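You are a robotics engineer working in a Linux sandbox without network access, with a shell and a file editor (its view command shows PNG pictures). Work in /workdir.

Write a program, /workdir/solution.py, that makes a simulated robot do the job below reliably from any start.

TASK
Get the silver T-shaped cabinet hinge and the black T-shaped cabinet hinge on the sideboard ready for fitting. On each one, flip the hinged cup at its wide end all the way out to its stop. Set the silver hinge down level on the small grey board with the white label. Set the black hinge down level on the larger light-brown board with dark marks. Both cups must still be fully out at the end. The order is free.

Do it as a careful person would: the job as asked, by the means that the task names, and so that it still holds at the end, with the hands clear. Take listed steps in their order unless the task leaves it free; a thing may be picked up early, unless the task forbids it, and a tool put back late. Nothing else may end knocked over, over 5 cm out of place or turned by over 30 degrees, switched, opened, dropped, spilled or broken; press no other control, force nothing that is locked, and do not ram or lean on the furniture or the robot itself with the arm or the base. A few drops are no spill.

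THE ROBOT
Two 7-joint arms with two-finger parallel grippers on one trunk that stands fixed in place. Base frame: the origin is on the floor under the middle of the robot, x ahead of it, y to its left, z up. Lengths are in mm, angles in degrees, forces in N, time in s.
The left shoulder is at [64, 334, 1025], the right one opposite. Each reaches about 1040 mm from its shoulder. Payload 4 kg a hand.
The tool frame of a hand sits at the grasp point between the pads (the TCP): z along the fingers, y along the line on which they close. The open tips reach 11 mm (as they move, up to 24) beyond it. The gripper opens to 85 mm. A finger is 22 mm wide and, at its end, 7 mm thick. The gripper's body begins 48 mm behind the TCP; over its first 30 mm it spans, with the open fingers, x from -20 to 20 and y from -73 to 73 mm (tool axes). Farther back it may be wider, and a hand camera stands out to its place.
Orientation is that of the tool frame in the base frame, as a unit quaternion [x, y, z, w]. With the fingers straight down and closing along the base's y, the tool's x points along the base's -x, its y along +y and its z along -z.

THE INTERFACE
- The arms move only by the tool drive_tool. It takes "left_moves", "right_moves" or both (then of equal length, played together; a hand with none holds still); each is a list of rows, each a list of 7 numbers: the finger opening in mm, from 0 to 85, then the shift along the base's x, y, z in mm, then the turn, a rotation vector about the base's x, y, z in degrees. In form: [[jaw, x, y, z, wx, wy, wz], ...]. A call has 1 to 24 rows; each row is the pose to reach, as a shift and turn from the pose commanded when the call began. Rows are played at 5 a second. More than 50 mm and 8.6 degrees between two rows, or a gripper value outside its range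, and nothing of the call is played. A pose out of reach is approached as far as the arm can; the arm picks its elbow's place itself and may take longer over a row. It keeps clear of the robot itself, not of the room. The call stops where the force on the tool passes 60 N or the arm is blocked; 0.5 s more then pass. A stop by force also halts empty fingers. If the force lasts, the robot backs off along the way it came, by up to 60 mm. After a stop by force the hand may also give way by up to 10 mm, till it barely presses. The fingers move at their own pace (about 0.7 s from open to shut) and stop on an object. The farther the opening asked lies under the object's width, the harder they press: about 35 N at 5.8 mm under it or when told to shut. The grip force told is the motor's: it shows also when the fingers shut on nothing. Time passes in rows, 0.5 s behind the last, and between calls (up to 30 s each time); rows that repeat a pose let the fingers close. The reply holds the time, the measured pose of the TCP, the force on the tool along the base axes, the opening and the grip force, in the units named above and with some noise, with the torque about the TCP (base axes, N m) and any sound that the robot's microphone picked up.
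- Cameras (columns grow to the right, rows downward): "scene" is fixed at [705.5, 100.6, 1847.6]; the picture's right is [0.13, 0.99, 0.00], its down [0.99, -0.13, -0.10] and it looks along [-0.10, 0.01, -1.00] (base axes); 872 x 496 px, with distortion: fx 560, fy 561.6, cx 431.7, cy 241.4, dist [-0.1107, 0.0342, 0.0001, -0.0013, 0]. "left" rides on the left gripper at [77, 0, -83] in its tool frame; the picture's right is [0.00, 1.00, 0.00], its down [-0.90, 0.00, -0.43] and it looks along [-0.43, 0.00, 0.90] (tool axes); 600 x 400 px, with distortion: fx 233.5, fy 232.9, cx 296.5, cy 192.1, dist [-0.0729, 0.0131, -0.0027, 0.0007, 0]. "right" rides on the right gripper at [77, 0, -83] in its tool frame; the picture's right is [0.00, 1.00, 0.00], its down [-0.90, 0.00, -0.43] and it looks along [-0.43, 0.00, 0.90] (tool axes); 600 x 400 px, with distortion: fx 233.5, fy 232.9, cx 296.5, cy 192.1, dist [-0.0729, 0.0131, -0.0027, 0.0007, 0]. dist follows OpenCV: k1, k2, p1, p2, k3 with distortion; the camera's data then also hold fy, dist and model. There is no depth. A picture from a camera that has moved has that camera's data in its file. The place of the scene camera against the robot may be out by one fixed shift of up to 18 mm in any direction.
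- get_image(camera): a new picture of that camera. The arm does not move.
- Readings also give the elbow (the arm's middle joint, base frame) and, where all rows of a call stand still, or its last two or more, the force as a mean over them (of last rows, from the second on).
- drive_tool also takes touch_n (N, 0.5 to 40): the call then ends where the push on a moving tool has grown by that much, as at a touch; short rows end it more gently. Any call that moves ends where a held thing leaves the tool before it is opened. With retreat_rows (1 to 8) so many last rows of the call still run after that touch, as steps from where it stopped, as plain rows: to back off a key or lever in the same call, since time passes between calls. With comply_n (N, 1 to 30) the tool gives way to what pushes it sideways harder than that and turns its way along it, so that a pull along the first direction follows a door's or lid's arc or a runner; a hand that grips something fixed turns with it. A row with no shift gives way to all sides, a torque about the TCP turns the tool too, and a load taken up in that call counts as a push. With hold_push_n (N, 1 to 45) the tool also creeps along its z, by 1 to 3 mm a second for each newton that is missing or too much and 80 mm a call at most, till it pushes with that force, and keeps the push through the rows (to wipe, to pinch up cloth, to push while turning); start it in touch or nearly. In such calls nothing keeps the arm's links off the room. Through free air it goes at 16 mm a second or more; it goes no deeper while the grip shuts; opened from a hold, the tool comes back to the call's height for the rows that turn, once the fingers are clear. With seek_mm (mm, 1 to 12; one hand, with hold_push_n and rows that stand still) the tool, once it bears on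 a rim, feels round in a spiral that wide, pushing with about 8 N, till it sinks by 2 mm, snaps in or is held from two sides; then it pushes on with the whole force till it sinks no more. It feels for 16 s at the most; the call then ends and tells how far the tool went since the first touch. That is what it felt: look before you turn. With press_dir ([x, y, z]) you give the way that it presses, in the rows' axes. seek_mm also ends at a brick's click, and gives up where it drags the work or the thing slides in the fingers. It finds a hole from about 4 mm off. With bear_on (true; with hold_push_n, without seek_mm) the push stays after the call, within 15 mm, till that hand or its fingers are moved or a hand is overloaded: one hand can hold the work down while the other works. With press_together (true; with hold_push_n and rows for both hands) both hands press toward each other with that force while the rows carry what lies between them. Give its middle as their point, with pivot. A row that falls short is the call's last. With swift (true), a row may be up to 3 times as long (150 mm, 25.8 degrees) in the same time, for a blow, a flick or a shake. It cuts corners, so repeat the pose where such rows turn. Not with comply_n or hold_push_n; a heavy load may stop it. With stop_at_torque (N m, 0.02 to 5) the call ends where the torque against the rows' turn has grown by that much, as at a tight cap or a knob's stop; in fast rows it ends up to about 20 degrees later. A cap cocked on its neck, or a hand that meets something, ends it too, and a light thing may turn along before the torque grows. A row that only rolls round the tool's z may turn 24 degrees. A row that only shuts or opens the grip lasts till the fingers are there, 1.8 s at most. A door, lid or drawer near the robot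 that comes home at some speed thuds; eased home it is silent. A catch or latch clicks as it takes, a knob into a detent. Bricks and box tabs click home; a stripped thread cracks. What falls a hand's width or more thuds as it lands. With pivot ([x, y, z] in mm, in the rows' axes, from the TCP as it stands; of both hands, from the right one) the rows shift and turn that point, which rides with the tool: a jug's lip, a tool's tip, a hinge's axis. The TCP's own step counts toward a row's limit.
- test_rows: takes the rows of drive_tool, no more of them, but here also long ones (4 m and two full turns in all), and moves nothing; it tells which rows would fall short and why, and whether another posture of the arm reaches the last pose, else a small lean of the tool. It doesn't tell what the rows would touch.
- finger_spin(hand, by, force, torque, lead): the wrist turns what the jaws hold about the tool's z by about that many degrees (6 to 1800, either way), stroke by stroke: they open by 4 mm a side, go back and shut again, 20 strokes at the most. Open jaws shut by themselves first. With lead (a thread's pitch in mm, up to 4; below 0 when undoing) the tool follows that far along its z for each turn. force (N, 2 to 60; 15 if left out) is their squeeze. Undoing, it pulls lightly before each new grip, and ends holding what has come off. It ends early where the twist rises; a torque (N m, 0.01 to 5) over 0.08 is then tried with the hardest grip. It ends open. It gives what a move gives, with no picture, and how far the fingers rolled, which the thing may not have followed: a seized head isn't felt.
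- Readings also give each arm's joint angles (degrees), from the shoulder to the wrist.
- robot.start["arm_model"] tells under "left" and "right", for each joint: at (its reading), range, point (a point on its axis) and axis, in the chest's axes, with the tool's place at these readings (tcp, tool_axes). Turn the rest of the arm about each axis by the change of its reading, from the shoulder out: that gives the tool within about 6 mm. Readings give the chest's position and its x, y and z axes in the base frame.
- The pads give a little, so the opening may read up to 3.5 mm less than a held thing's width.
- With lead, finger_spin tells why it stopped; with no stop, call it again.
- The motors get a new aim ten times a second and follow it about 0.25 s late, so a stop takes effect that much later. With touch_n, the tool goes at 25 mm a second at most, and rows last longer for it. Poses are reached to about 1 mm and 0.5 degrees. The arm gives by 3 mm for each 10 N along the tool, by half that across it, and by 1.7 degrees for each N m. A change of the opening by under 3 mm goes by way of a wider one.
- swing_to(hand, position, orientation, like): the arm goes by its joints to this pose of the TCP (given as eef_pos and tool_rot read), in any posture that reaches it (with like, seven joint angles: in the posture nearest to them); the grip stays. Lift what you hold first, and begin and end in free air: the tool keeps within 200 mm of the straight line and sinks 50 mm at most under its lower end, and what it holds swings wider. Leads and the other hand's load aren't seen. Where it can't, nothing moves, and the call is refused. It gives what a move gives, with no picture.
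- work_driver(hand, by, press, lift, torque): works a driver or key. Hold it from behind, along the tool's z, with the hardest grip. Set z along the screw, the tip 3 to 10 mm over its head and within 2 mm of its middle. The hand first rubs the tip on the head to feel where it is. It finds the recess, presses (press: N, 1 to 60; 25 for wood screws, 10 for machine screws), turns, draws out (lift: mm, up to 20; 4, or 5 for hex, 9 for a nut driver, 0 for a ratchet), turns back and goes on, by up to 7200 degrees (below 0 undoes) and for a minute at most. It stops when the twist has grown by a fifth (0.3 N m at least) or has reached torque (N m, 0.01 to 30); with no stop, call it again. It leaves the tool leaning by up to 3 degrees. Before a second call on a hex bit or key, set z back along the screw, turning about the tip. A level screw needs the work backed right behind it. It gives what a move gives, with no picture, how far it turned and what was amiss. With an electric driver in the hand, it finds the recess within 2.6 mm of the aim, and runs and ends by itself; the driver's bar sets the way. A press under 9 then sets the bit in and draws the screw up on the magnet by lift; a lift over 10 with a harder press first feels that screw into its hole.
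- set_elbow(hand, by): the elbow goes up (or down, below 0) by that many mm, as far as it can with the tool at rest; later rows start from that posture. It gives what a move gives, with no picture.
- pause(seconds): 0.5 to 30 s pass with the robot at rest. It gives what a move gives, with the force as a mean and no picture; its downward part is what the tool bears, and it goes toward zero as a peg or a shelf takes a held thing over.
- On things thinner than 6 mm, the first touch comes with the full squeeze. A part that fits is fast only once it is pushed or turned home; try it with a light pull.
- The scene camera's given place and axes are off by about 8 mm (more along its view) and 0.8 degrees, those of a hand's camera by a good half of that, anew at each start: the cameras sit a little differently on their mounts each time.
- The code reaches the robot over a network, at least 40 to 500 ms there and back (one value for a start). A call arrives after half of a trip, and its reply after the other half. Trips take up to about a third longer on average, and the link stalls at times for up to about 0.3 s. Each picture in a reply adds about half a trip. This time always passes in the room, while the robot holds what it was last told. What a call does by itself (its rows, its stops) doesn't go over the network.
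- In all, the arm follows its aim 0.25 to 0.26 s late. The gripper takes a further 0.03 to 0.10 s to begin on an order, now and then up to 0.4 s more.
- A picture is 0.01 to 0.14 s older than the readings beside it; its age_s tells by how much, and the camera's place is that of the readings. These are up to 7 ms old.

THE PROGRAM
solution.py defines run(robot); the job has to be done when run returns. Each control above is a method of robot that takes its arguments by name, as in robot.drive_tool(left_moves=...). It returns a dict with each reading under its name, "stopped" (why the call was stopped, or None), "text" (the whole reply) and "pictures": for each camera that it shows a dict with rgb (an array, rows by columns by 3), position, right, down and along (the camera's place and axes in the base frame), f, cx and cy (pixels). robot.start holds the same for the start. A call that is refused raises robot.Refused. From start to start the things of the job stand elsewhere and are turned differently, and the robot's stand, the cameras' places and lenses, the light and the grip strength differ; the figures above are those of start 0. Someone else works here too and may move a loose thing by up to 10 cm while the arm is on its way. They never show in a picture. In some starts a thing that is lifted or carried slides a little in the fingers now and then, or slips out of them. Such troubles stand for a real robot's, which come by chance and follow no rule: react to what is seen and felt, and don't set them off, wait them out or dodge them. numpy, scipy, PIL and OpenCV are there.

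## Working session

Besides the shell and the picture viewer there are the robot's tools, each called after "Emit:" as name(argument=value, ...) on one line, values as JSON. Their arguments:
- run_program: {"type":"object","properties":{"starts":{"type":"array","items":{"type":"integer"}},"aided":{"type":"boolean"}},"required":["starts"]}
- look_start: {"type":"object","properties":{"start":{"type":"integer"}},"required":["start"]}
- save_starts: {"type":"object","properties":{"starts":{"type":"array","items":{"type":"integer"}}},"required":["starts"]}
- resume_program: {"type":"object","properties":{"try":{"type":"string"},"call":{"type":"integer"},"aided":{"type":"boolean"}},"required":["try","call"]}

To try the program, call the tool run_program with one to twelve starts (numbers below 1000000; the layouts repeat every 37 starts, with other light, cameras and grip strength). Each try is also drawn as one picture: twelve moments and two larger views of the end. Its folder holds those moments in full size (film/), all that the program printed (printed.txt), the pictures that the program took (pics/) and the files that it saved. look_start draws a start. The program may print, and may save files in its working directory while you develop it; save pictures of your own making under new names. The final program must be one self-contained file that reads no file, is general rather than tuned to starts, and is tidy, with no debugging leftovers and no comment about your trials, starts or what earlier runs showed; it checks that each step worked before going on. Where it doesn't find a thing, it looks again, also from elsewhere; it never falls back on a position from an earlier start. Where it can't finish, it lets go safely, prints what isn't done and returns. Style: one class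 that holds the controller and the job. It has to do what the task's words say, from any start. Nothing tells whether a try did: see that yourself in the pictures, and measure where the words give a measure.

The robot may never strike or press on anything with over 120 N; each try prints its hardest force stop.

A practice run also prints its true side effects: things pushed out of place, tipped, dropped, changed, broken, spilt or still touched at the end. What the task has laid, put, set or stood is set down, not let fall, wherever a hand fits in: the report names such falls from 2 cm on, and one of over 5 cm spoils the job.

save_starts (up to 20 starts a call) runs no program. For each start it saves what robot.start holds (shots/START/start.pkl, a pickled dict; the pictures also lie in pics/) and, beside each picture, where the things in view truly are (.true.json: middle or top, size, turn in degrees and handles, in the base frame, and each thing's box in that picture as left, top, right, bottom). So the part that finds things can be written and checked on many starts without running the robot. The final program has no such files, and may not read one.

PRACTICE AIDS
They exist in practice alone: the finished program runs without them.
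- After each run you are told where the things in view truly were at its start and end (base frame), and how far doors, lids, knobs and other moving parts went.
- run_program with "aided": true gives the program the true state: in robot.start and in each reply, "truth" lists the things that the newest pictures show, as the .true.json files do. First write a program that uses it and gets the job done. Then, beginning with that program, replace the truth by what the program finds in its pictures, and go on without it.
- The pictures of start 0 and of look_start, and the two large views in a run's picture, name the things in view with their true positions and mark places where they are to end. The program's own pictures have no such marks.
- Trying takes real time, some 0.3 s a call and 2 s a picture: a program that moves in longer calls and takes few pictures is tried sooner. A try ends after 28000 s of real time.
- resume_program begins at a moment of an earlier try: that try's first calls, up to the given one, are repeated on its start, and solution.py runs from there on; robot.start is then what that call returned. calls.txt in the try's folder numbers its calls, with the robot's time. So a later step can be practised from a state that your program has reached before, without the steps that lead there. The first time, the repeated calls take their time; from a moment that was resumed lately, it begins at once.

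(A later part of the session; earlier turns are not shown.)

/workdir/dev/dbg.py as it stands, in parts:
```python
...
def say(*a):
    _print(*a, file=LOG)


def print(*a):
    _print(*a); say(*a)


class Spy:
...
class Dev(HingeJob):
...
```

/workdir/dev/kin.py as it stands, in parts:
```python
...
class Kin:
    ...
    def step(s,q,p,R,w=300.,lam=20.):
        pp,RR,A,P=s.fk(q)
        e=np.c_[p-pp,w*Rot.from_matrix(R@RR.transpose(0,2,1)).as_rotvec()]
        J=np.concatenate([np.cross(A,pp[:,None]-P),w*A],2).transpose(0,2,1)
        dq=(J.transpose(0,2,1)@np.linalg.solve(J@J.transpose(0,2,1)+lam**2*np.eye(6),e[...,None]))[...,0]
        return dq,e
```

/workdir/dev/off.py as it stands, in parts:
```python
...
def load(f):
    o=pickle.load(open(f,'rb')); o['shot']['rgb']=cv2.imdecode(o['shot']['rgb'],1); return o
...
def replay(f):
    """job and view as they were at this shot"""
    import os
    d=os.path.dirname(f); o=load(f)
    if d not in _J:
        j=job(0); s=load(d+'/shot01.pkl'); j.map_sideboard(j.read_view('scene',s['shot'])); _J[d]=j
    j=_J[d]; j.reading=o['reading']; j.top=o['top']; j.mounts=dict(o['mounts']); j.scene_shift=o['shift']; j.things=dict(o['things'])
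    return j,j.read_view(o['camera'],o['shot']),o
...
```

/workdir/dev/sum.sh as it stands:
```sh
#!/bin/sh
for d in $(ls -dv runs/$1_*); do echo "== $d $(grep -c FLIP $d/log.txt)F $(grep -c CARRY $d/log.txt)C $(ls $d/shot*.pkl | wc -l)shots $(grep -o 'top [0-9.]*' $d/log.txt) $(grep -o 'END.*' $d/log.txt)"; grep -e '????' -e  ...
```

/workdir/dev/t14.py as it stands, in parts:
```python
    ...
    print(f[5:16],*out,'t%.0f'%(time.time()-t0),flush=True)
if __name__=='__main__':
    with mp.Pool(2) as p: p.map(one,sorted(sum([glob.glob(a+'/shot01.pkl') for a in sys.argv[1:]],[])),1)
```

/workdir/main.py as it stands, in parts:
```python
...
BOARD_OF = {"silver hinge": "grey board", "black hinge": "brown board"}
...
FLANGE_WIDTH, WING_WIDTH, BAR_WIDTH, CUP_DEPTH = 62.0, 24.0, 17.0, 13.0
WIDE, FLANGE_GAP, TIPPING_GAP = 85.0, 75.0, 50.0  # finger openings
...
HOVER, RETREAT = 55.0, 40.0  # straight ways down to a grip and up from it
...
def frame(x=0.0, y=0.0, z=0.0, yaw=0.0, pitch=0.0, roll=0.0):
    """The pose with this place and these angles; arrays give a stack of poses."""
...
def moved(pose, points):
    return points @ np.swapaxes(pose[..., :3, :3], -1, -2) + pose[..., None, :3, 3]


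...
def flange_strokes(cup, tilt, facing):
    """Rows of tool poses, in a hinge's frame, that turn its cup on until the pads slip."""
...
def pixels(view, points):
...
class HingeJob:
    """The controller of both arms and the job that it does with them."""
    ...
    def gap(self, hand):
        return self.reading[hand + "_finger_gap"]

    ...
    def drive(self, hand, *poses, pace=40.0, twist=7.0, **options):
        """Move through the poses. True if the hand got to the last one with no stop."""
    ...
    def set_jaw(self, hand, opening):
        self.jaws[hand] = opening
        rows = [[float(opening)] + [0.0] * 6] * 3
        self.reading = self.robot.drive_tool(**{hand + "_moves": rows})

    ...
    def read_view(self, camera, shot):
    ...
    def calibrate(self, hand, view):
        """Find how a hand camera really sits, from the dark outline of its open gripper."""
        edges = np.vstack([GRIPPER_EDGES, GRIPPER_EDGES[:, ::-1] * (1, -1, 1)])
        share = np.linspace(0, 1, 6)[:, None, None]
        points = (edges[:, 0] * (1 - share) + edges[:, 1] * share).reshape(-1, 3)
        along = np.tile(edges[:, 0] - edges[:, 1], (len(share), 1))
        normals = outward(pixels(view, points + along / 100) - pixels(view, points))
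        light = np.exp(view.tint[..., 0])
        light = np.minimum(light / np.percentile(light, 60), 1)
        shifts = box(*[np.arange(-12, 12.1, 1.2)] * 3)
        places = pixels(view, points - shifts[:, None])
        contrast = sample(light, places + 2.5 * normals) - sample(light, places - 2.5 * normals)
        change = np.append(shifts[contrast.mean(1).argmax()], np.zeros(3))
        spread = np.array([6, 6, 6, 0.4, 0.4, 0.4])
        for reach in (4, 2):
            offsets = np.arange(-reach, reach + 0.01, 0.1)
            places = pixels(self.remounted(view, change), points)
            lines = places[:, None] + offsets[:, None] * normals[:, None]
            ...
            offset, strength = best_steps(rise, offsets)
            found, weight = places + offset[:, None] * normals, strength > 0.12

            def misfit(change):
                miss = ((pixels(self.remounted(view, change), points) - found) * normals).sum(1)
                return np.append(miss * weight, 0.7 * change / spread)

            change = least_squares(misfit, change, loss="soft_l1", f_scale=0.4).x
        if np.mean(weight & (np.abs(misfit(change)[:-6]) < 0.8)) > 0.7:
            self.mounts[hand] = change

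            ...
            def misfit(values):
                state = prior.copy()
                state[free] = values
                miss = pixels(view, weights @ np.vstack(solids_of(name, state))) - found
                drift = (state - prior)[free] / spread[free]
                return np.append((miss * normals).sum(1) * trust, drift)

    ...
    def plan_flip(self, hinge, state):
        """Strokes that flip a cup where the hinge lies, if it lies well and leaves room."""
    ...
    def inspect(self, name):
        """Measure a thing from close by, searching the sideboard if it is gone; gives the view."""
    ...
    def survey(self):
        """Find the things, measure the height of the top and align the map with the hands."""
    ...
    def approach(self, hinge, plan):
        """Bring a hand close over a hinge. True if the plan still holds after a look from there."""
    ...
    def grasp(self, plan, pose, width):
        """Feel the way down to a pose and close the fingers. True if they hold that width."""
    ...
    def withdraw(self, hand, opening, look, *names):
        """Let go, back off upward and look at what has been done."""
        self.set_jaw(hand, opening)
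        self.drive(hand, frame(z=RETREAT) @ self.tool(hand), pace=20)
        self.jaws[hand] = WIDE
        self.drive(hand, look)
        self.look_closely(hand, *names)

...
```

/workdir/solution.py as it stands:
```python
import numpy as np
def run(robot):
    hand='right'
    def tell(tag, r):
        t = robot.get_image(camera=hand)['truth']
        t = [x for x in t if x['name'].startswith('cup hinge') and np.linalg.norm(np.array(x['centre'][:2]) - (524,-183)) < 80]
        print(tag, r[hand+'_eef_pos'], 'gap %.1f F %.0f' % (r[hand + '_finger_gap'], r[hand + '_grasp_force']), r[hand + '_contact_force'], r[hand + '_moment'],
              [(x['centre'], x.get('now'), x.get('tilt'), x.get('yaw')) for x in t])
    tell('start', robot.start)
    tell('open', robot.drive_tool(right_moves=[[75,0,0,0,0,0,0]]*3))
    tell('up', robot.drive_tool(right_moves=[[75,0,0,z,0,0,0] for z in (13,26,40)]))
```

```bash
cd /workdir; cat > dev/flipdbg.py <<'E'


def flip(self, hinge, plan):
    if not self.approach(hinge, plan):
        return
    hand, state = plan.hand, self.things[hinge]
    base = frame(*state[:6])
    strokes = [*base @ flange_strokes(state[6], plan.tilt, plan.facing)] + 3 * [*base @ flange_strokes(100, plan.tilt, plan.facing)]
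    self.jaws[hand] = FLANGE_GAP
    self.drive(hand, frame(z=HOVER) @ strokes[0][0])
    def true():
        t = self.robot.get_image(camera=hand)['truth']
        t = [x for x in t if x['name'].startswith('cup hinge') and np.linalg.norm(np.array(x['centre'][:2]) - state[:2]) < 60]
        return [x.get('now', x.get('tilt')) for x in t]
    def tw():
        r = self.reading
        return -np.dot(r[hand + '_moment'], base[:3, 1])
    for number, stroke in enumerate(strokes):
        if number:
            self.set_jaw(hand, FLANGE_GAP)
        if not self.grasp(plan, stroke[0], FLANGE_WIDTH):
            break
        m0 = tw(); t0 = true()
        self.drive(hand, *stroke[1:]); m1 = tw(); ms = []
        for _ in range(3):
            self.reading = self.robot.pause(seconds=0.5); ms.append(round(float(tw()), 2))
        say('   ST', number, 'grip %.0f' % self.reading[hand + '_grasp_force'], 'before', t0, 'M %.2f -> %.2f' % (m0, m1), ms, 'Fz', self.reading[hand + '_contact_force'][2], true())
    self.withdraw(hand, FLANGE_GAP, plan.path[-1], hinge)
    say('   ST end', true())
HingeJob.flip = flip


def run(robot):
    job = Dev(Spy(robot)); job.survey()
    for hinge in BOARD_OF:
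        for _ in range(3):
            plan = job.plan_flip(hinge, job.things[hinge])
            if plan and job.things[hinge][6] < 50: plan.step(hinge, plan)
    print(job.reading['text'][:0])
E
cat main.py dev/dbg.py dev/flipdbg.py > solution.py
```

```text
(no output)
```

Emit:
run_program(starts=[74,52,13,41,48,51], aided=true)

```text
start 74: the program ran to its end; ended at 189 s after 86 calls; force stops 0; side effects: cup of cup hinge was not taken as far as it goes; picture: runs/018_start74/film.png
truly, at the start (base frame, mm): cup hinge cup middle [508.0, 210.0, 927.0], turned to -0.0 degrees (shut 0.0, open 100.0); cup hinge middle [558.0, 193.0, 927.0], turned -19.0 degrees; board coupon middle [663.0, 57.0, 929.0], turned -49.0 degrees; cup hinge cup middle [650.0, -53.0, 927.0], turned to -0.0 degrees (shut 0.0, open 100.0); cup hinge middle [681.0, -96.0, 927.0], turned -55.0 degrees; rough beech front middle [785.0, 295.0, 930.0], turned -37.0 degrees
truly, at the end (base frame, mm): cup hinge cup middle [511.0, 208.0, 944.0], turned to 100.0 degrees (shut 0.0, open 100.0); cup hinge middle [559.0, 194.0, 927.0], turned -16.0 degrees; board coupon middle [663.0, 57.0, 929.0], turned -49.0 degrees; cup hinge cup middle [650.0, -53.0, 927.0], turned to -0.0 degrees (shut 0.0, open 100.0); cup hinge middle [681.0, -96.0, 927.0], turned -55.0 degrees; rough beech front middle [785.0, 295.0, 930.0], turned -37.0 degrees
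truly, parts that move: cup hinge cup turns from 0 (shut) to 100 (open) degrees: -0 at the start, -0 to 100 on the way, 100 at the end; cup hinge cup turns from 0 (shut) to 100 (open) degrees: -0 at the start, -0 to -0 on the way, -0 at the end; left case latch turns from 0 (shut) to 100 (open) degrees: 100 at the start, 100 to 100 on the way, 100 at the end; cup hinge cup turns from 0 (shut) to 100 (open) degrees: 35.8 at the start, 35.8 to 36.1 on the way, 36.1 at the end; cup hinge cup turns from 0 (shut) to 100 (open) degrees: 36.1 at the start, 36.1 to 36.1 on the way, 36.1 at the end; cup hinge cup turns from 0 (shut) to 100 (open) degrees: 36.1 at the start, 36.1 to 36.1 on the way, 36.1 at the end; cup hinge cup turns from 0 (shut) to 100 (open) degrees: 72.4 at the start, 72.4 to 72.7 on the way, 72.7 at the end; cup hinge cup turns from 0 (shut) to 100 (open) degrees: 72.7 at the start, 72.7 to 72.7 on the way, 72.7 at the end

start 52: the program ran to its end; ended at 176 s after 93 calls; force stops 0; side effects: cup of cup hinge was not taken as far as it goes; picture: runs/018_start52/film.png
truly, at the start (base frame, mm): cup hinge cup middle [484.0, 207.0, 927.0], turned to -0.0 degrees (shut 0.0, open 100.0); cup hinge middle [475.0, 155.0, 927.0], turned -100.0 degrees; board coupon middle [588.0, 218.0, 929.0], turned 137.0 degrees; cup hinge cup middle [485.0, -170.0, 927.0], turned to -0.0 degrees (shut 0.0, open 100.0); cup hinge middle [535.0, -187.0, 927.0], turned -18.0 degrees; rough beech front middle [659.0, 30.0, 930.0], turned -166.0 degrees; left case latch middle [587.0, -497.0, 934.0], turned to 100.0 degrees (shut 0.0, open 100.0)
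truly, at the end (base frame, mm): cup hinge cup middle [484.0, 207.0, 927.0], turned to -0.0 degrees (shut 0.0, open 100.0); cup hinge middle [475.0, 155.0, 927.0], turned -100.0 degrees; board coupon middle [588.0, 218.0, 929.0], turned 137.0 degrees; cup hinge cup middle [496.0, -174.0, 944.0], turned to 100.0 degrees (shut 0.0, open 100.0); cup hinge middle [544.0, -184.0, 927.0], turned -11.0 degrees; rough beech front middle [659.0, 30.0, 930.0], turned -166.0 degrees
truly, parts that move: cup hinge cup turns from 0 (shut) to 100 (open) degrees: -0 at the start, -0 to -0 on the way, -0 at the end; cup hinge cup turns from 0 (shut) to 100 (open) degrees: -0 at the start, -0 to -0 on the way, -0 at the end; left case latch turns from 0 (shut) to 100 (open) degrees: 100 at the start, 100 to 100 on the way, 100 at the end; cup hinge cup turns from 0 (shut) to 100 (open) degrees: -0 at the start, -0 to 71.7 on the way, 71.7 at the end; cup hinge cup turns from 0 (shut) to 100 (open) degrees: 36.7 at the start, 36.7 to 36.9 on the way, 36.9 at the end; cup hinge cup turns from 0 (shut) to 100 (open) degrees: 71.7 at the start, 71.7 to 71.7 on the way, 71.7 at the end; cup hinge cup turns from 0 (shut) to 100 (open) degrees: 71.8 at the start, 71.7 to 71.8 on the way, 71.7 at the end; cup hinge cup turns from 0 (shut) to 100 (open) degrees: 71.7 at the start, 71.7 to 71.7 on the way, 71.7 at the end

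start 13: the program ran to its end; ended at 224 s after 104 calls; force stops 0; side effects: cup of cup hinge was not taken as far as it goes; picture: runs/018_start13/film.png
truly, at the start (base frame, mm): cup hinge cup middle [490.0, 68.0, 927.0], turned to -0.0 degrees (shut 0.0, open 100.0); cup hinge middle [532.0, 35.0, 927.0], turned -38.0 degrees; board coupon middle [644.0, 132.0, 929.0], turned 76.0 degrees; cup hinge cup middle [686.0, -71.0, 927.0], turned to -0.0 degrees (shut 0.0, open 100.0); cup hinge middle [681.0, -124.0, 927.0], turned -95.0 degrees; rough beech front middle [845.0, -73.0, 930.0], turned 115.0 degrees; left case latch middle [537.0, -497.0, 934.0], turned to 100.0 degrees (shut 0.0, open 100.0)
truly, at the end (base frame, mm): cup hinge cup middle [502.0, 60.0, 944.0], turned to 100.0 degrees (shut 0.0, open 100.0); cup hinge middle [545.0, 36.0, 927.0], turned -29.0 degrees; board coupon middle [644.0, 132.0, 929.0], turned 76.0 degrees; cup hinge cup middle [682.0, -116.0, 927.0], turned to -0.0 degrees (shut 0.0, open 100.0); cup hinge middle [728.0, -142.0, 927.0], turned -30.0 degrees; rough beech front middle [845.0, -73.0, 930.0], turned 115.0 degrees; hex socket middle [710.0, -480.0, 936.0], turned -90.0 degrees; hex socket middle [750.0, -480.0, 936.0], turned -90.0 degrees; hex socket middle [730.0, -520.0, 936.0], turned -90.0 degrees; hex socket middle [745.0, -570.0, 936.0], turned -90.0 degrees; tool case middle [660.0, -585.0, 937.0], turned -90.0 degrees
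truly, parts that move: cup hinge cup turns from 0 (shut) to 100 (open) degrees: -0 at the start, -0 to -0 on the way, 0 at the end; cup hinge cup turns from 0 (shut) to 100 (open) degrees: -0 at the start, -0 to -0 on the way, -0 at the end; left case latch turns from 0 (shut) to 100 (open) degrees: 100 at the start, 100 to 100 on the way, 100 at the end; cup hinge cup turns from 0 (shut) to 100 (open) degrees: 35.2 at the start, 35.2 to 35.2 on the way, 35.2 at the end; cup hinge cup turns from 0 (shut) to 100 (open) degrees: 35.2 at the start, 35.2 to 35.2 on the way, 35.2 at the end; cup hinge cup turns from 0 (shut) to 100 (open) degrees: 35.2 at the start, 35.2 to 35.2 on the way, 35.2 at the end; cup hinge cup turns from 0 (shut) to 100 (open) degrees: 73.9 at the start, 73.9 to 73.9 on the way, 73.9 at the end; cup hinge cup turns from 0 (shut) to 100 (open) degrees: 74 at the start, 74 to 74.1 on the way, 74.1 at the end

start 41: the program ran to its end; ended at 153 s after 88 calls; force stops 0; side effects: cup of cup hinge was not taken as far as it goes; picture: runs/018_start41/film.png
truly, at the start (base frame, mm): cup hinge cup middle [450.0, 506.0, 927.0], turned to -0.0 degrees (shut 0.0, open 100.0); cup hinge middle [491.0, 473.0, 927.0], turned -38.0 degrees; board coupon middle [517.0, 372.0, 929.0], turned -165.0 degrees; cup hinge cup middle [506.0, 198.0, 927.0], turned to -0.0 degrees (shut 0.0, open 100.0); cup hinge middle [492.0, 147.0, 927.0], turned -105.0 degrees; rough beech front middle [750.0, 228.0, 930.0], turned 101.0 degrees; left case latch middle [587.0, -297.0, 934.0], turned to 100.0 degrees (shut 0.0, open 100.0)
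truly, at the end (base frame, mm): cup hinge cup middle [450.0, 506.0, 927.0], turned to -0.0 degrees (shut 0.0, open 100.0); cup hinge middle [491.0, 473.0, 927.0], turned -38.0 degrees; board coupon middle [517.0, 372.0, 929.0], turned -165.0 degrees; cup hinge cup middle [503.0, 188.0, 944.0], turned to 100.0 degrees (shut 0.0, open 100.0); cup hinge middle [490.0, 141.0, 927.0], turned -105.0 degrees; rough beech front middle [750.0, 228.0, 930.0], turned 101.0 degrees
truly, parts that move: cup hinge cup turns from 0 (shut) to 100 (open) degrees: -0 at the start, -0 to -0 on the way, -0 at the end; cup hinge cup turns from 0 (shut) to 100 (open) degrees: -0 at the start, -0 to 72.6 on the way, 72.6 at the end; left case latch turns from 0 (shut) to 100 (open) degrees: 100 at the start, 100 to 100 on the way, 100 at the end; cup hinge cup turns from 0 (shut) to 100 (open) degrees: 35.9 at the start, 35.9 to 35.9 on the way, 35.9 at the end; cup hinge cup turns from 0 (shut) to 100 (open) degrees: 35.9 at the start, 35.9 to 35.9 on the way, 35.9 at the end; cup hinge cup turns from 0 (shut) to 100 (open) degrees: 72.5 at the start, 72.5 to 72.5 on the way, 72.5 at the end; cup hinge cup turns from 0 (shut) to 100 (open) degrees: 72.5 at the start, 72.5 to 100 on the way, 100 at the end; cup hinge cup turns from 0 (shut) to 100 (open) degrees: 72.6 at the start, 72.6 to 72.6 on the way, 72.6 at the end

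start 48: the program ran to its end; ended at 170 s after 90 calls; force stops 0; side effects: cup of cup hinge was not taken as far as it goes; picture: runs/018_start48/film.png
truly, at the start (base frame, mm): cup hinge cup middle [480.0, 334.0, 927.0], turned to -0.0 degrees (shut 0.0, open 100.0); cup hinge middle [471.0, 281.0, 927.0], turned -99.0 degrees; board coupon middle [753.0, 27.0, 929.0], turned -59.0 degrees; cup hinge cup middle [519.0, 182.0, 927.0], turned to -0.0 degrees (shut 0.0, open 100.0); cup hinge middle [531.0, 131.0, 927.0], turned -76.0 degrees; rough beech front middle [693.0, 212.0, 930.0], turned -9.0 degrees
truly, at the end (base frame, mm): cup hinge cup middle [477.0, 327.0, 944.0], turned to 100.0 degrees (shut 0.0, open 100.0); cup hinge middle [470.0, 278.0, 927.0], turned -99.0 degrees; board coupon middle [753.0, 27.0, 929.0], turned -59.0 degrees; cup hinge cup middle [506.0, 230.0, 927.0], turned to -0.0 degrees (shut 0.0, open 100.0); cup hinge middle [506.0, 177.0, 927.0], turned -91.0 degrees; rough beech front middle [693.0, 212.0, 930.0], turned -9.0 degrees
truly, parts that move: cup hinge cup turns from 0 (shut) to 100 (open) degrees: -0 at the start, -0 to -0 on the way, -0 at the end; cup hinge cup turns from 0 (shut) to 100 (open) degrees: -0 at the start, -0 to -0 on the way, -0 at the end; cup hinge cup turns from 0 (shut) to 100 (open) degrees: 0 at the start, 0 to 0 on the way, -0 at the end; cup hinge cup turns from 0 (shut) to 100 (open) degrees: 34.5 at the start, 34.5 to 34.6 on the way, 34.6 at the end; cup hinge cup turns from 0 (shut) to 100 (open) degrees: 34.6 at the start, 34.6 to 34.6 on the way, 34.6 at the end; cup hinge cup turns from 0 (shut) to 100 (open) degrees: 34.7 at the start, 34.7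 to 34.7 on the way, 34.7 at the end; cup hinge cup turns from 0 (shut) to 100 (open) degrees: 71.4 at the start, 71.3 to 71.4 on the way, 71.3 at the end; cup hinge cup turns from 0 (shut) to 100 (open) degrees: 71.3 at the start, 71.3 to 71.3 on the way, 71.3 at the end

start 51: the program ran to its end; ended at 249 s after 156 calls; force stops 0; side effects: none; picture: runs/018_start51/film.png
truly, at the start (base frame, mm): cup hinge cup middle [481.0, 123.0, 927.0], turned to -0.0 degrees (shut 0.0, open 100.0); cup hinge middle [529.0, 102.0, 927.0], turned -24.0 degrees; board coupon middle [528.0, -110.0, 929.0], turned 146.0 degrees; cup hinge cup middle [740.0, -181.0, 927.0], turned to -0.0 degrees (shut 0.0, open 100.0); cup hinge middle [699.0, -214.0, 927.0], turned -143.0 degrees; rough beech front middle [793.0, 145.0, 930.0], turned -74.0 degrees; left case latch middle [587.0, -497.0, 934.0], turned to 100.0 degrees (shut 0.0, open 100.0)
truly, at the end (base frame, mm): cup hinge cup middle [491.0, 116.0, 944.0], turned to 100.0 degrees (shut 0.0, open 100.0); cup hinge middle [537.0, 96.0, 927.0], turned -23.0 degrees; board coupon middle [528.0, -110.0, 929.0], turned 146.0 degrees; cup hinge cup middle [732.0, -188.0, 944.0], turned to 100.0 degrees (shut 0.0, open 100.0); cup hinge middle [695.0, -220.0, 927.0], turned -139.0 degrees; rough beech front middle [793.0, 145.0, 930.0], turned -74.0 degrees; hex socket middle [760.0, -480.0, 936.0], turned -90.0 degrees; left case latch middle [587.0, -497.0, 934.0], turned to 100.0 degrees (shut 0.0, open 100.0); hex socket middle [800.0, -480.0, 936.0], turned -90.0 degrees; hex socket middle [780.0, -520.0, 936.0], turned -90.0 degrees; tool case middle [710.0, -585.0, 937.0],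 turned -90.0 degrees; hex socket middle [795.0, -570.0, 936.0], turned -90.0 degrees; hex socket middle [790.0, -610.0, 936.0], turned -90.0 degrees; orange screwdriver middle [943.0, -589.0, 937.0], turned -98.0 degrees; right case latch middle [587.0, -673.0, 934.0], turned to 100.0 degrees (shut 0.0, open 100.0); hex socket middle [800.0, -660.0, 936.0], turned -90.0 degrees
truly, parts that move: cup hinge cup turns from 0 (shut) to 100 (open) degrees: -0 at the start, -0 to -0 on the way, -0 at the end; cup hinge cup turns from 0 (shut) to 100 (open) degrees: -0 at the start, -0 to 72.7 on the way, 72.7 at the end; left case latch turns from 0 (shut) to 100 (open) degrees: 100 at the start, 100 to 100 on the way, 100 at the end; cup hinge cup turns from 0 (shut) to 100 (open) degrees: 0.1 at the start, 0.1 to 75.6 on the way, 75.6 at the end; cup hinge cup turns from 0 (shut) to 100 (open) degrees: 37 at the start, 37 to 37.2 on the way, 37.2 at the end; cup hinge cup turns from 0 (shut) to 100 (open) degrees: 37.2 at the start, 37.2 to 37.2 on the way, 37.2 at the end; cup hinge cup turns from 0 (shut) to 100 (open) degrees: 75.5 at the start, 75.5 to 75.6 on the way, 75.6 at the end; cup hinge cup turns from 0 (shut) to 100 (open) degrees: 75.6 at the start, 75.6 to 75.6 on the way, 75.6 at the end
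```

```bash
cd /workdir; for d in runs/018_*; do echo == $d; grep " ST " $d/log.txt | cut -c4-130; done
```

```text
== runs/018_start13
ST 0 grip 24 before [0.0, 0] M 0.04 -> 0.06 [-0.0, -0.0, 0.03] Fz 0.0 [35.2, 3]
ST 1 grip 24 before [35.2, 1] M 0.03 -> 0.09 [0.02, 0.06, 0.05] Fz -0.1 [74.1, 1]
ST 2 grip 24 before [74.3, 0] M 0.03 -> 0.16 [0.06, 0.03, 0.06] Fz 2.4 [100.0, 0]
ST 3 grip 24 before [100.0, 1] M 0.01 -> 0.06 [0.09, 0.12, 0.05] Fz 2.7 [100.0, 1]
ST 4 grip 23 before [100.0, 0] M -0.01 -> 0.16 [0.18, 0.15, 0.16] Fz 1.4 [100.0, 2]
ST 5 grip 23 before [100.0, 0] M 0.01 -> 0.07 [0.12, 0.06, 0.01] Fz 3.4 [100.0, 2]
ST end [100.0, 0]
ST end [-0.0, 0]
== runs/018_start41
ST 0 grip 20 before [0.0, 1] M 0.04 -> 0.09 [-0.01, -0.03, 0.0] Fz -0.1 [35.9, 2]
ST 1 grip 20 before [35.9, 1] M -0.00 -> 0.04 [0.02, 0.03, 0.06] Fz 0.1 [72.6, 3]
ST 2 grip 20 before [72.6, 0] M 0.03 -> 0.18 [0.08, 0.08, 0.09] Fz 0.7 [100.0, 2]
ST 3 grip 20 before [100.0, 0] M -0.00 -> 0.14 [0.1, 0.12, 0.11] Fz 1.3 [100.0, 1]
ST 4 grip 19 before [100.0, 0] M 0.01 -> 0.15 [0.15, 0.14, 0.12] Fz 1.6 [100.0, 2]
ST 5 grip 19 before [100.0, 0] M 0.01 -> 0.03 [0.06, 0.02, -0.01] Fz -0.7 [100.0, 0]
ST end [100.0, 0]
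== runs/018_start48
ST 0 grip 29 before [-0.0, 0] M 0.02 -> 0.03 [-0.0, 0.03, 0.01] Fz -0.3 [34.6, 3]
ST 1 grip 30 before [34.7, 2] M 0.00 -> 0.02 [-0.02, -0.03, -0.04] Fz -1.2 [71.3, 3]
ST 2 grip 30 before [71.3, 0] M -0.04 -> 0.13 [0.11, 0.15, 0.08] Fz 0.2 [100.0, 1]
ST 3 grip 30 before [100.0, 1] M -0.03 -> 0.13 [0.14, 0.14, 0.08] Fz 1.5 [100.0, 3]
ST 4 grip 30 before [100.0, 0] M 0.00 -> 0.08 [0.1, 0.08, 0.09] Fz 0.5 [100.0, 2]
ST 5 grip 30 before [100.0, 1] M -0.02 -> 0.08 [0.1, 0.08, 0.06] Fz 3.3 [100.0, 0]
ST end [100.0, 0]
== runs/018_start51
ST 0 grip 23 before [0.1, 0] M -0.00 -> 0.07 [-0.01, 0.01, 0.02] Fz 0.7 [37.2, 1]
ST 1 grip 23 before [37.2, 1] M 0.02 -> 0.05 [0.03, 0.03, 0.0] Fz -0.5 [75.6, 1]
ST 2 grip 23 before [75.6, 0] M 0.01 -> 0.06 [0.05, 0.03, 0.07] Fz 0.2 [100.0, 1]
ST 3 grip 23 before [100.0, 0] M -0.01 -> 0.13 [0.12, 0.09, 0.08] Fz -0.6 [100.0, 1]
ST 4 grip 23 before [100.0, 0] M -0.02 -> 0.11 [0.1, 0.07, 0.08] Fz 0.0 [100.0, 0]
ST 5 grip 23 before [100.0, 0] M -0.01 -> 0.00 [0.03, 0.02, 0.01] Fz 2.6 [100.0, 1]
ST end [100.0, 0]
ST 0 grip 23 before [-0.0, 0] M -0.01 -> -0.00 [0.04, -0.01, 0.02] Fz 0.2 [36.3, 2]
ST 1 grip 23 before [36.3, 1] M 0.02 -> 0.00 [0.02, -0.04, -0.04] Fz -1.0 [72.6, 4]
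ST 2 grip 24 before [72.7, 1] M -0.01 -> 0.12 [0.1, 0.08, 0.09] Fz 0.7 [100.0, 2]
ST 3 grip 23 before [100.0, 0] M -0.04 -> 0.09 [0.01, -0.02, -0.01] Fz 0.5 [100.0, 1]
ST 4 grip 24 before [100.0, 0] M -0.02 -> -0.02 [-0.03, -0.04, -0.04] Fz -0.6 [100.0, 1]
ST 5 grip 22 before [99.9, 0] M -0.02 -> 0.10 [0.02, 0.1, 0.09] Fz -0.1 [100.0, 1]
ST end [100.0, 0]
== runs/018_start52
ST 0 grip 38 before [-0.0, 1] M 0.01 -> 0.04 [0.02, 0.04, 0.01] Fz 3.4 [36.8, 1]
ST 1 grip 39 before [36.9, 1] M 0.01 -> 0.09 [0.02, -0.02, -0.01] Fz -0.5 [71.7, 4]
ST 2 grip 38 before [71.7, 0] M -0.03 -> 0.09 [0.12, 0.15, 0.12] Fz 1.0 [100.0, 2]
ST 3 grip 39 before [100.0, 0] M 0.17 -> 0.23 [0.19, 0.21, 0.18] Fz 2.6 [100.0, 2]
ST 4 grip 39 before [100.0, 0] M -0.02 -> 0.22 [0.24, 0.23, 0.25] Fz 2.0 [100.0, 2]
ST 5 grip 38 before [100.0, 1] M -0.03 -> 0.17 [0.11, 0.13, 0.14] Fz 1.3 [100.0, 2]
ST end [100.0, 0]
== runs/018_start74
ST 0 grip 21 before [-0.0, 0] M -0.02 -> 0.06 [0.03, 0.04, 0.02] Fz -0.5 [36.1, 2]
ST 1 grip 21 before [36.1, 1] M -0.01 -> 0.02 [0.04, 0.04, 0.01] Fz -0.2 [72.7, 3]
ST 2 grip 21 before [72.7, 0] M -0.02 -> 0.11 [0.12, 0.07, 0.1] Fz -0.3 [100.0, 3]
ST 3 grip 20 before [100.0, 0] M -0.01 -> 0.13 [0.15, 0.13, 0.13] Fz 1.0 [100.0, 2]
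ST 4 grip 20 before [100.0, 1] M 0.02 -> 0.13 [0.13, 0.17, 0.13] Fz 1.4 [100.0, 3]
ST 5 grip 20 before [100.0, 1] M -0.02 -> 0.13 [0.16, 0.11, 0.11] Fz 1.7 [100.0, 3]
ST end [100.0, 0]
```

```bash
cd /workdir; sed -n 5,24p runs/015_start51/log.txt | cut -c1-175; OMP_NUM_THREADS=1 python3 -m dev.show /tmp/a.png 015_start51:9:g
```

```text
[  49.0 #11]   shot3 grey board: [ 528.1 -110.5  920.   146.1    0. ] 0.56 v1.0 wide 1.00 v1.0  err [-0.4  0.4  0. ] 0.1 cup 0
[  57.3 #15]   shot4 brown board: [793.5 143.5 921.2 105.8   0. ] 0.73 v1.0 wide 1.00 v1.0  err [1.6 0.1 1.2] -0.2 cup 0
[  62.1 #19]   shot5 silver hinge: [518.4 107.5 920.2 -23.2   0. ] 0.68 v1.0 wide 0.99 v1.0  err [1.1 0.7 0.2] 0.8 cup 0
[  70.5 #23]   shot6 black hinge: [ 709.6 -206.   920.8 -142.8    0. ] 0.73 v1.0 wide 0.99 v1.0  err [-0.3  0.   0.8] 0.2 cup 0
[  70.5 #23] top 920.2 shift [ 2.5 12.2  0. ] {'right': array([-4.9,  4.2, -3.6, -0.2, -0. ,  0.3])}
[  70.5 #23] FLIP silver hinge left -20 1 [29.  19.8  0.1 74.  -0.  86.2 -5.8]
[  88.7 #29]   shot7 silver hinge: [516.8 104.6 920.2 -20.8   0. ] 0.93 v1.0   err [ 0.8 -2.5  0.2] 3.2 cup 0
[ 116.9 #46]   shot8 silver hinge: [520.3  99.5 920.2 -18.  100. ] 0.92 v1.0   err [ 1.5 -2.8  0.2] 3.0 cup 0
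[ 116.9 #46] CARRY silver hinge left to [ 528.  -110.5  938.2  -34. ] tilt 15 w 17 gap 42 cost 4 turn -16 [ 33.   10.    1.   89.1   3.7  66.3 -15.2]
[ 126.1 #52]   shot9 grey board: [ 538.2 -117.9  920.2  149.     0. ] 0.60 v0.9 wide 0.79 v0.8  err [-12.9   0.9   0.2] 3.0 cup 0 ???? true [ 528. -110.  920.  146.    0.    0
[ 126.1 #52]   shot9 silver hinge: [520.8  99.9 920.2 -18.4 100. ] 0.96 v1.0   err [ 1.8 -2.2  0.2] 2.6 cup 0
[ 134.2 #55]     grasp True 17.2 22.5 off [ 1.  -0.1  0. ] None
[ 139.3 #58]   shot10 grey board: [ 528.2 -114.8  920.2  148.7    0. ] 1.00 v0.6   err [-2.8  3.9  0.2] 2.7 cup 0
[ 146.7 #61]     set down: off [-0.4 -0.8 -0.2] [-0.2, 0.6, 1.0] 16.8 stopped in row 13
[ 151.9 #66]   shot11 grey board: [ 528.2 -114.   920.2  148.8    0. ] 0.99 v0.9   err [-2.4  3.3  0.2] 2.8 cup 0
[ 151.9 #66]   shot11 silver hinge: [ 525.1 -116.8  938.2  -31.8  100. ] 0.93 v1.0   err [ 1.6 -2.6  0.2] 2.2 cup 0
[ 151.9 #66] FLIP black hinge right 10 -1 [ -1.3  22.   -7.   79.  -16.7  53.8  39.5]
[ 167.1 #73]   shot12 black hinge: [ 708.9 -206.4  920.2 -142.7    0. ] 0.97 v1.0   err [ 0.5 -0.1  0.2] 0.3 cup 0
[ 196.1 #90]   shot13 black hinge: [ 708.8 -206.9  920.2 -142.7  100. ] 0.94 v1.0   err [-0.5  0.   0.2] 0.3 cup 0
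[ 196.1 #90] CARRY black hinge right to [ 794.2  144.   940.2 -134.2] tilt 52 w 17 gap 42 cost 13 turn 9 [-22.2  18.2 -24.1 101.1 -52.5  29.1  78.8]
```

View /tmp/a.png

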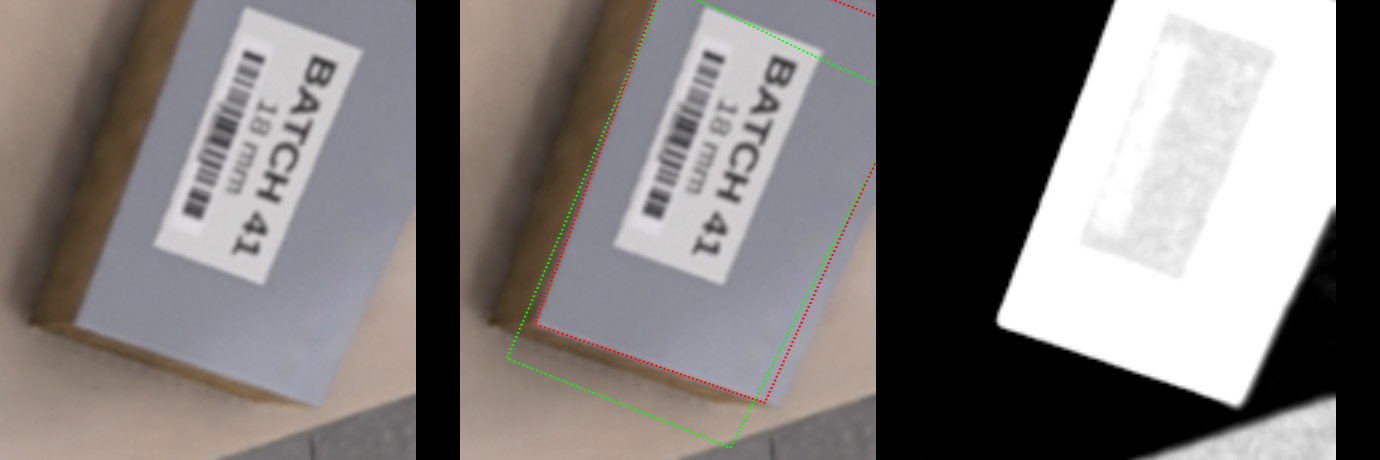

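```bash
cd /workdir; cat > dev/t31.py <<'E'
from dev.off import *
import glob
rows=[]
for d in sorted(glob.glob('runs/01[0-58]*')):
    fs=sorted(glob.glob(d+'/shot*.pkl'))
    if not fs: continue
    m=pickle.load(open(fs[-1],'rb'))['mounts']
    for h,v in m.items():
        rows.append(v)
        if np.abs(v[3:]).max()>1.2: print(d,h,v)
rows=np.array(rows); print(len(rows),rows.std(0),np.abs(rows).max(0))
j,v,o=replay('runs/015_start51/shot07.pkl')
S=2; img=cv2.resize(o['shot']['rgb'][...,::-1],None,fx=S,fy=S,interpolation=cv2.INTER_CUBIC)
tool=j.tool('left'); edges=np.vstack([GRIPPER_EDGES,GRIPPER_EDGES[:,::-1]*(1,-1,1)])
for e in edges:
    p=(pixels(v,moved(tool,e))+.5)*S; cv2.line(img,tuple(p[0].astype(int)),tuple(p[1].astype(int)),(0,0,255),1)
cv2.imwrite('/tmp/a.png',img)
E
OMP_NUM_THREADS=1 python3 -m dev.t31
```

```text
runs/015_start51 left [11.36 -6.12 -4.49 -0.97 -0.74 -2.8 ]
runs/018_start51 left [11.41 -6.08 -4.47 -0.64 -1.06 -2.77]
88 [3.75 2.86 4.9  0.26 0.33 0.48] [11.41  6.12 11.35  0.97  1.06  2.8 ]
```

View /tmp/a.png

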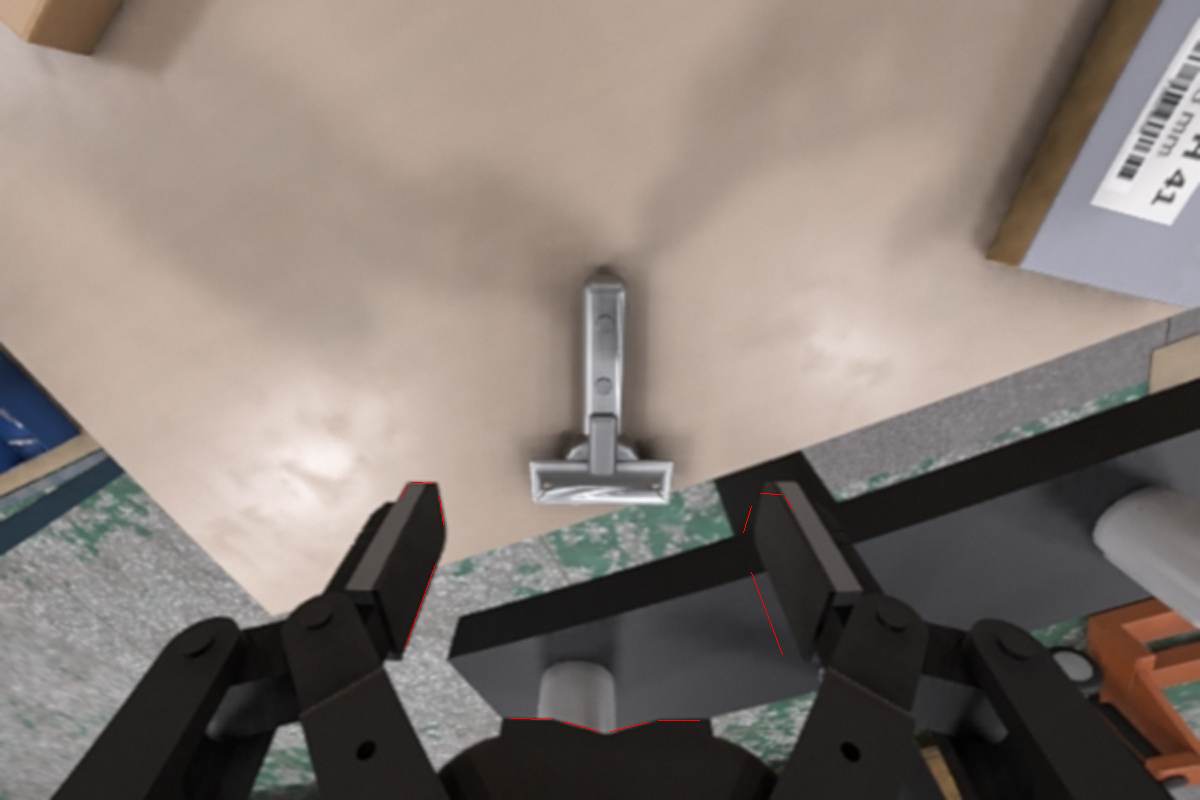

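```bash
cd /workdir; cat > dev/t32.py <<'E'
from dev.off import *
import glob, inspect, textwrap, multiprocessing as mp
cv2.setNumThreads(1)
src=textwrap.dedent(inspect.getsource(HingeJob.calibrate))
i=src.index("    if np.mean(weight")
src=src[:i]+"    self.out=(change,(weight & (np.abs(misfit(change)[:-6]) < 0.8)).reshape(6,2,6).mean((0,2)))\n    self.mounts[hand]=change\n"
exec(src,main.__dict__); HingeJob.calibrate=main.calibrate
HingeJob.table_tint=lambda s,v:0
def one(d):
    j=job(0); out=[]
    for f in sorted(glob.glob(d+'/shot*.pkl')):
        o=load(f); h=o['camera']
        if h=='scene' or o['reading'][h+'_finger_gap']<83: continue
        j.reading=o['reading']; j.mounts={}; j.read_view(h,o['shot']); out.append((d,h,f[-6:-4],*j.out))
    return out
if __name__=='__main__':
    with mp.Pool(2) as p: R=sum(p.map(one,sorted(glob.glob('runs/01[135]*'))),[])
    pickle.dump(R,open('cal.pkl','wb'))
    T=[]
    for key in sorted({r[:2] for r in R}):
        S=[r for r in R if r[:2]==key]; good=[r[3] for r in S if r[4].min()>0.85]
        if not good: print('no good',key,[r[4] for r in S]); continue
        med=np.median(good,0)
        for r in S: T.append((r[4].min(),r[4].mean(),np.abs(r[3]-med)[:3].max(),np.abs(r[3]-med)[3:].max()))
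    T=np.array(T)
    for lo,hi in ((0,.5),(.5,.6),(.6,.7),(.7,.8),(.8,.85),(.85,.9),(.9,.95),(.95,1.01)):
        S=T[(T[:,0]>=lo)&(T[:,0]<hi)]
        if len(S): print(lo,hi,len(S),'accepted now',(S[:,1]>.7).sum(),'mm',np.percentile(S[:,2],[50,90,100]),'deg',np.percentile(S[:,3],[50,90,100]))
E
time OMP_NUM_THREADS=1 OPENBLAS_NUM_THREADS=1 python3 -m dev.t32
```

```text
no good ('runs/011_start16', 'left') [array([0.94, 0.75]), array([0.92, 0.72]), array([0.72, 0.69]), array([0.69, 0.69])]
no good ('runs/013_start42', 'left') [array([0.5 , 0.75]), array([1.  , 0.47]), array([1.  , 0.75]), array([1.  , 0.69])]
no good ('runs/015_start51', 'left') [array([0.5 , 0.97]), array([0.33, 1.  ]), array([0.31, 0.75]), array([0.64, 0.89])]
no good ('runs/015_start52', 'right') [array([0.78, 0.36]), array([0.67, 0.92]), array([0.81, 0.72]), array([0.31, 1.  ]), array([0.83, 0.53]), array([0.81, 0.61]), array([0.72, 0.94]), array([0.72, 0.94]), array([0.64, 0.92]), array([1.  , 0.75])]
no good ('runs/015_start74', 'right') [array([0.78, 0.81]), array([0.86, 0.64]), array([0.78, 0.78]), array([0.89, 0.78]), array([0.83, 0.78])]
0 0.5 84 accepted now 4 mm [ 1.35 11.34 11.58] deg [0.81 4.81 5.03]
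0.5 0.6 53 accepted now 33 mm [0.57 1.26 7.22] deg [0.27 0.81 5.07]
0.6 0.7 73 accepted now 65 mm [0.62 1.18 1.99] deg [0.29 0.72 0.96]
0.7 0.8 88 accepted now 88 mm [0.39 1.1  1.74] deg [0.22 0.55 0.94]
0.8 0.85 65 accepted now 65 mm [0.38 1.02 1.57] deg [0.26 0.64 0.88]
0.85 0.9 57 accepted now 57 mm [0.2  0.72 1.62] deg [0.15 0.36 0.73]
0.9 0.95 44 accepted now 44 mm [0.26 0.64 0.98] deg [0.16 0.34 0.49]
0.95 1.01 104 accepted now 104 mm [0.23 0.76 1.19] deg [0.12 0.38 0.65]
real	1m5.325s
user	1m46.870s
sys	0m15.768s
```

```bash
cd /workdir; cat > dev/t33.py <<'E'
from dev.off import *
import glob, inspect, textwrap, multiprocessing as mp
cv2.setNumThreads(1)
src=textwrap.dedent(inspect.getsource(HingeJob.calibrate))
i=src.index("    if np.mean(weight")
src=src[:i]+"    self.out=(change,(weight & (np.abs(misfit(change)[:-6]) < 0.8)).reshape(6,2,6).mean((0,2)))\n    self.mounts[hand]=change\n"
src=src.replace("    shifts = box","    self.pool.setdefault(hand,[]).append(light); light=POOL(self.pool[hand],axis=0)\n    shifts = box")
exec(src,main.__dict__); HingeJob.calibrate=main.calibrate
HingeJob.table_tint=lambda s,v:0
main.POOL=getattr(np,sys.argv[1])
def one(d):
    j=job(0); out=[]; j.pool={}
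    for f in sorted(glob.glob(d+'/shot*.pkl')):
        o=load(f); h=o['camera']
        if h=='scene' or o['reading'][h+'_finger_gap']<83: continue
        j.reading=o['reading']; j.mounts={}; j.read_view(h,o['shot']); out.append((d,h,len(j.pool[h]),*j.out))
    return out
if __name__=='__main__':
    with mp.Pool(2) as p: R=sum(p.map(one,sorted(glob.glob('runs/01[135]*'))),[])
    R0=pickle.load(open('cal.pkl','rb')); T=[]
    for key in sorted({r[:2] for r in R}):
        good=[r[3] for r in R0 if r[:2]==key and r[4].min()>0.65]
        if not good: print(key,[(r[3].round(1),r[4].min()) for r in R if r[:2]==key][-1]); continue
        med=np.median(good,0)
        for r in R:
            if r[:2]==key: T.append((r[2],r[4].min(),np.abs(r[3]-med)[:3].max(),np.abs(r[3]-med)[3:].max()))
    T=np.array(T)
    for lo,hi in ((1,2),(2,3),(3,4),(4,7),(7,99)):
        S=T[(T[:,0]>=lo)&(T[:,0]<hi)]; A=S[S[:,1]>.6]
        print(lo,len(S),'accepted',len(A),'q',np.percentile(S[:,1],[0,10,50]),'mm',np.percentile(A[:,2],[50,90,100]),'deg',np.percentile(A[:,3],[50,90,100]))
E
for m in mean max; do echo $m; OMP_NUM_THREADS=1 OPENBLAS_NUM_THREADS=1 python3 -m dev.t33 $m; done
```

```text
mean
('runs/015_start51', 'left') (array([16.1, -2.2, -1.7, -0.4, -4. , -1. ]), np.float64(0.25))
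1 40 accepted 22 q [0.17 0.32 0.68] mm [0.4  0.93 1.4 ] deg [0.21 0.55 0.91]
2 40 accepted 37 q [0.47 0.69 0.83] mm [0.24 0.95 1.28] deg [0.15 0.43 0.65]
3 39 accepted 36 q [0.56 0.7  0.89] mm [0.21 0.89 1.23] deg [0.12 0.52 0.76]
4 107 accepted 103 q [0.31 0.72 0.89] mm [0.23 0.82 1.28] deg [0.12 0.51 0.76]
7 365 accepted 362 q [0.36 0.69 0.97] mm [0.19 0.74 1.32] deg [0.12 0.41 0.75]
max
('runs/015_start51', 'left') (array([ 5.7, -1.6, -3.6, -0. ,  0.1,  0.2]), np.float64(0.8333333333333334))
1 40 accepted 22 q [0.17 0.32 0.68] mm [0.4  0.93 1.4 ] deg [0.21 0.55 0.91]
2 40 accepted 39 q [0.53 0.75 0.93] mm [0.28 1.   1.19] deg [0.16 0.53 0.62]
3 39 accepted 39 q [0.72 0.8  0.97] mm [0.32 0.92 1.2 ] deg [0.16 0.57 0.64]
4 107 accepted 107 q [0.72 0.81 0.97] mm [0.34 0.99 1.29] deg [0.19 0.58 0.73]
7 365 accepted 364 q [0.39 0.72 0.94] mm [0.35 1.12 1.41] deg [0.25 0.69 0.84]
```

```bash
cd /workdir; cat runs/015_start51/pics/000_left.json | head -c 600; echo; python3 - <<'E'
s=open('/workdir/dev/t33.py').read()
s=s.replace("j.pool={}\n","""j.pool={}
    for h in SIDES:
        sh=dict(j.robot.start['pictures'][h]); js=json.load(open(f'{d}/pics/000_{h}.json'))
        sh.update({k:js[k] for k in ('f','fy','cx','cy','dist')}); sh['rgb']=cv2.imread(f'{d}/pics/000_{h}.png')[...,::-1].copy()
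        j.read_view(h,sh); out.append((d,h,1,*j.out))
""")
open('/workdir/dev/t34.py','w').write(s)
E
OMP_NUM_THREADS=1 OPENBLAS_NUM_THREADS=1 python3 -m dev.t34 max
```

```text
{"position": [267.7, 151.8, 1270.3], "right": [0.0003, 1.0, 0.0004], "down": [0.9024, -0.0005, 0.4309], "along": [0.4309, 0.0002, -0.9024], "f": 233.5, "cx": 296.5, "cy": 192.1, "fy": 232.9, "dist": [-0.0729, 0.0131, -0.0027, 0.0007, 0], "model": "radial", "age_s": 0.042}
('runs/013_start47', 'right') (array([ 1.3, -3.9,  3.6, -0. , -0.2,  0.2]), np.float64(0.6944444444444444))
('runs/015_start48', 'right') (array([ 0.7,  5.4, -3. , -0. , -0.4,  0.1]), np.float64(1.0))
('runs/015_start51', 'left') (array([ 5.2, -1.7, -3.8,  0. ,  0.5,  0. ]), np.float64(0.8055555555555556))
('runs/015_start53', 'left') (array([-3. ,  3.2, 10.4, -0.5, -0.1,  0. ]), np.float64(0.6666666666666666))
1 40 accepted 37 q [0.44 0.66 0.9 ] mm [0.38 0.95 1.23] deg [0.2  0.57 0.84]
2 40 accepted 40 q [0.69 0.75 0.94] mm [0.33 0.9  1.29] deg [0.22 0.54 0.75]
3 40 accepted 40 q [0.72 0.75 0.96] mm [0.33 1.04 1.31] deg [0.23 0.56 0.69]
4 113 accepted 112 q [0.5  0.75 0.94] mm [0.38 1.03 1.33] deg [0.23 0.55 0.77]
7 398 accepted 396 q [0.33 0.72 0.94] mm [0.41 1.19 1.47] deg [0.32 0.63 0.88]
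```

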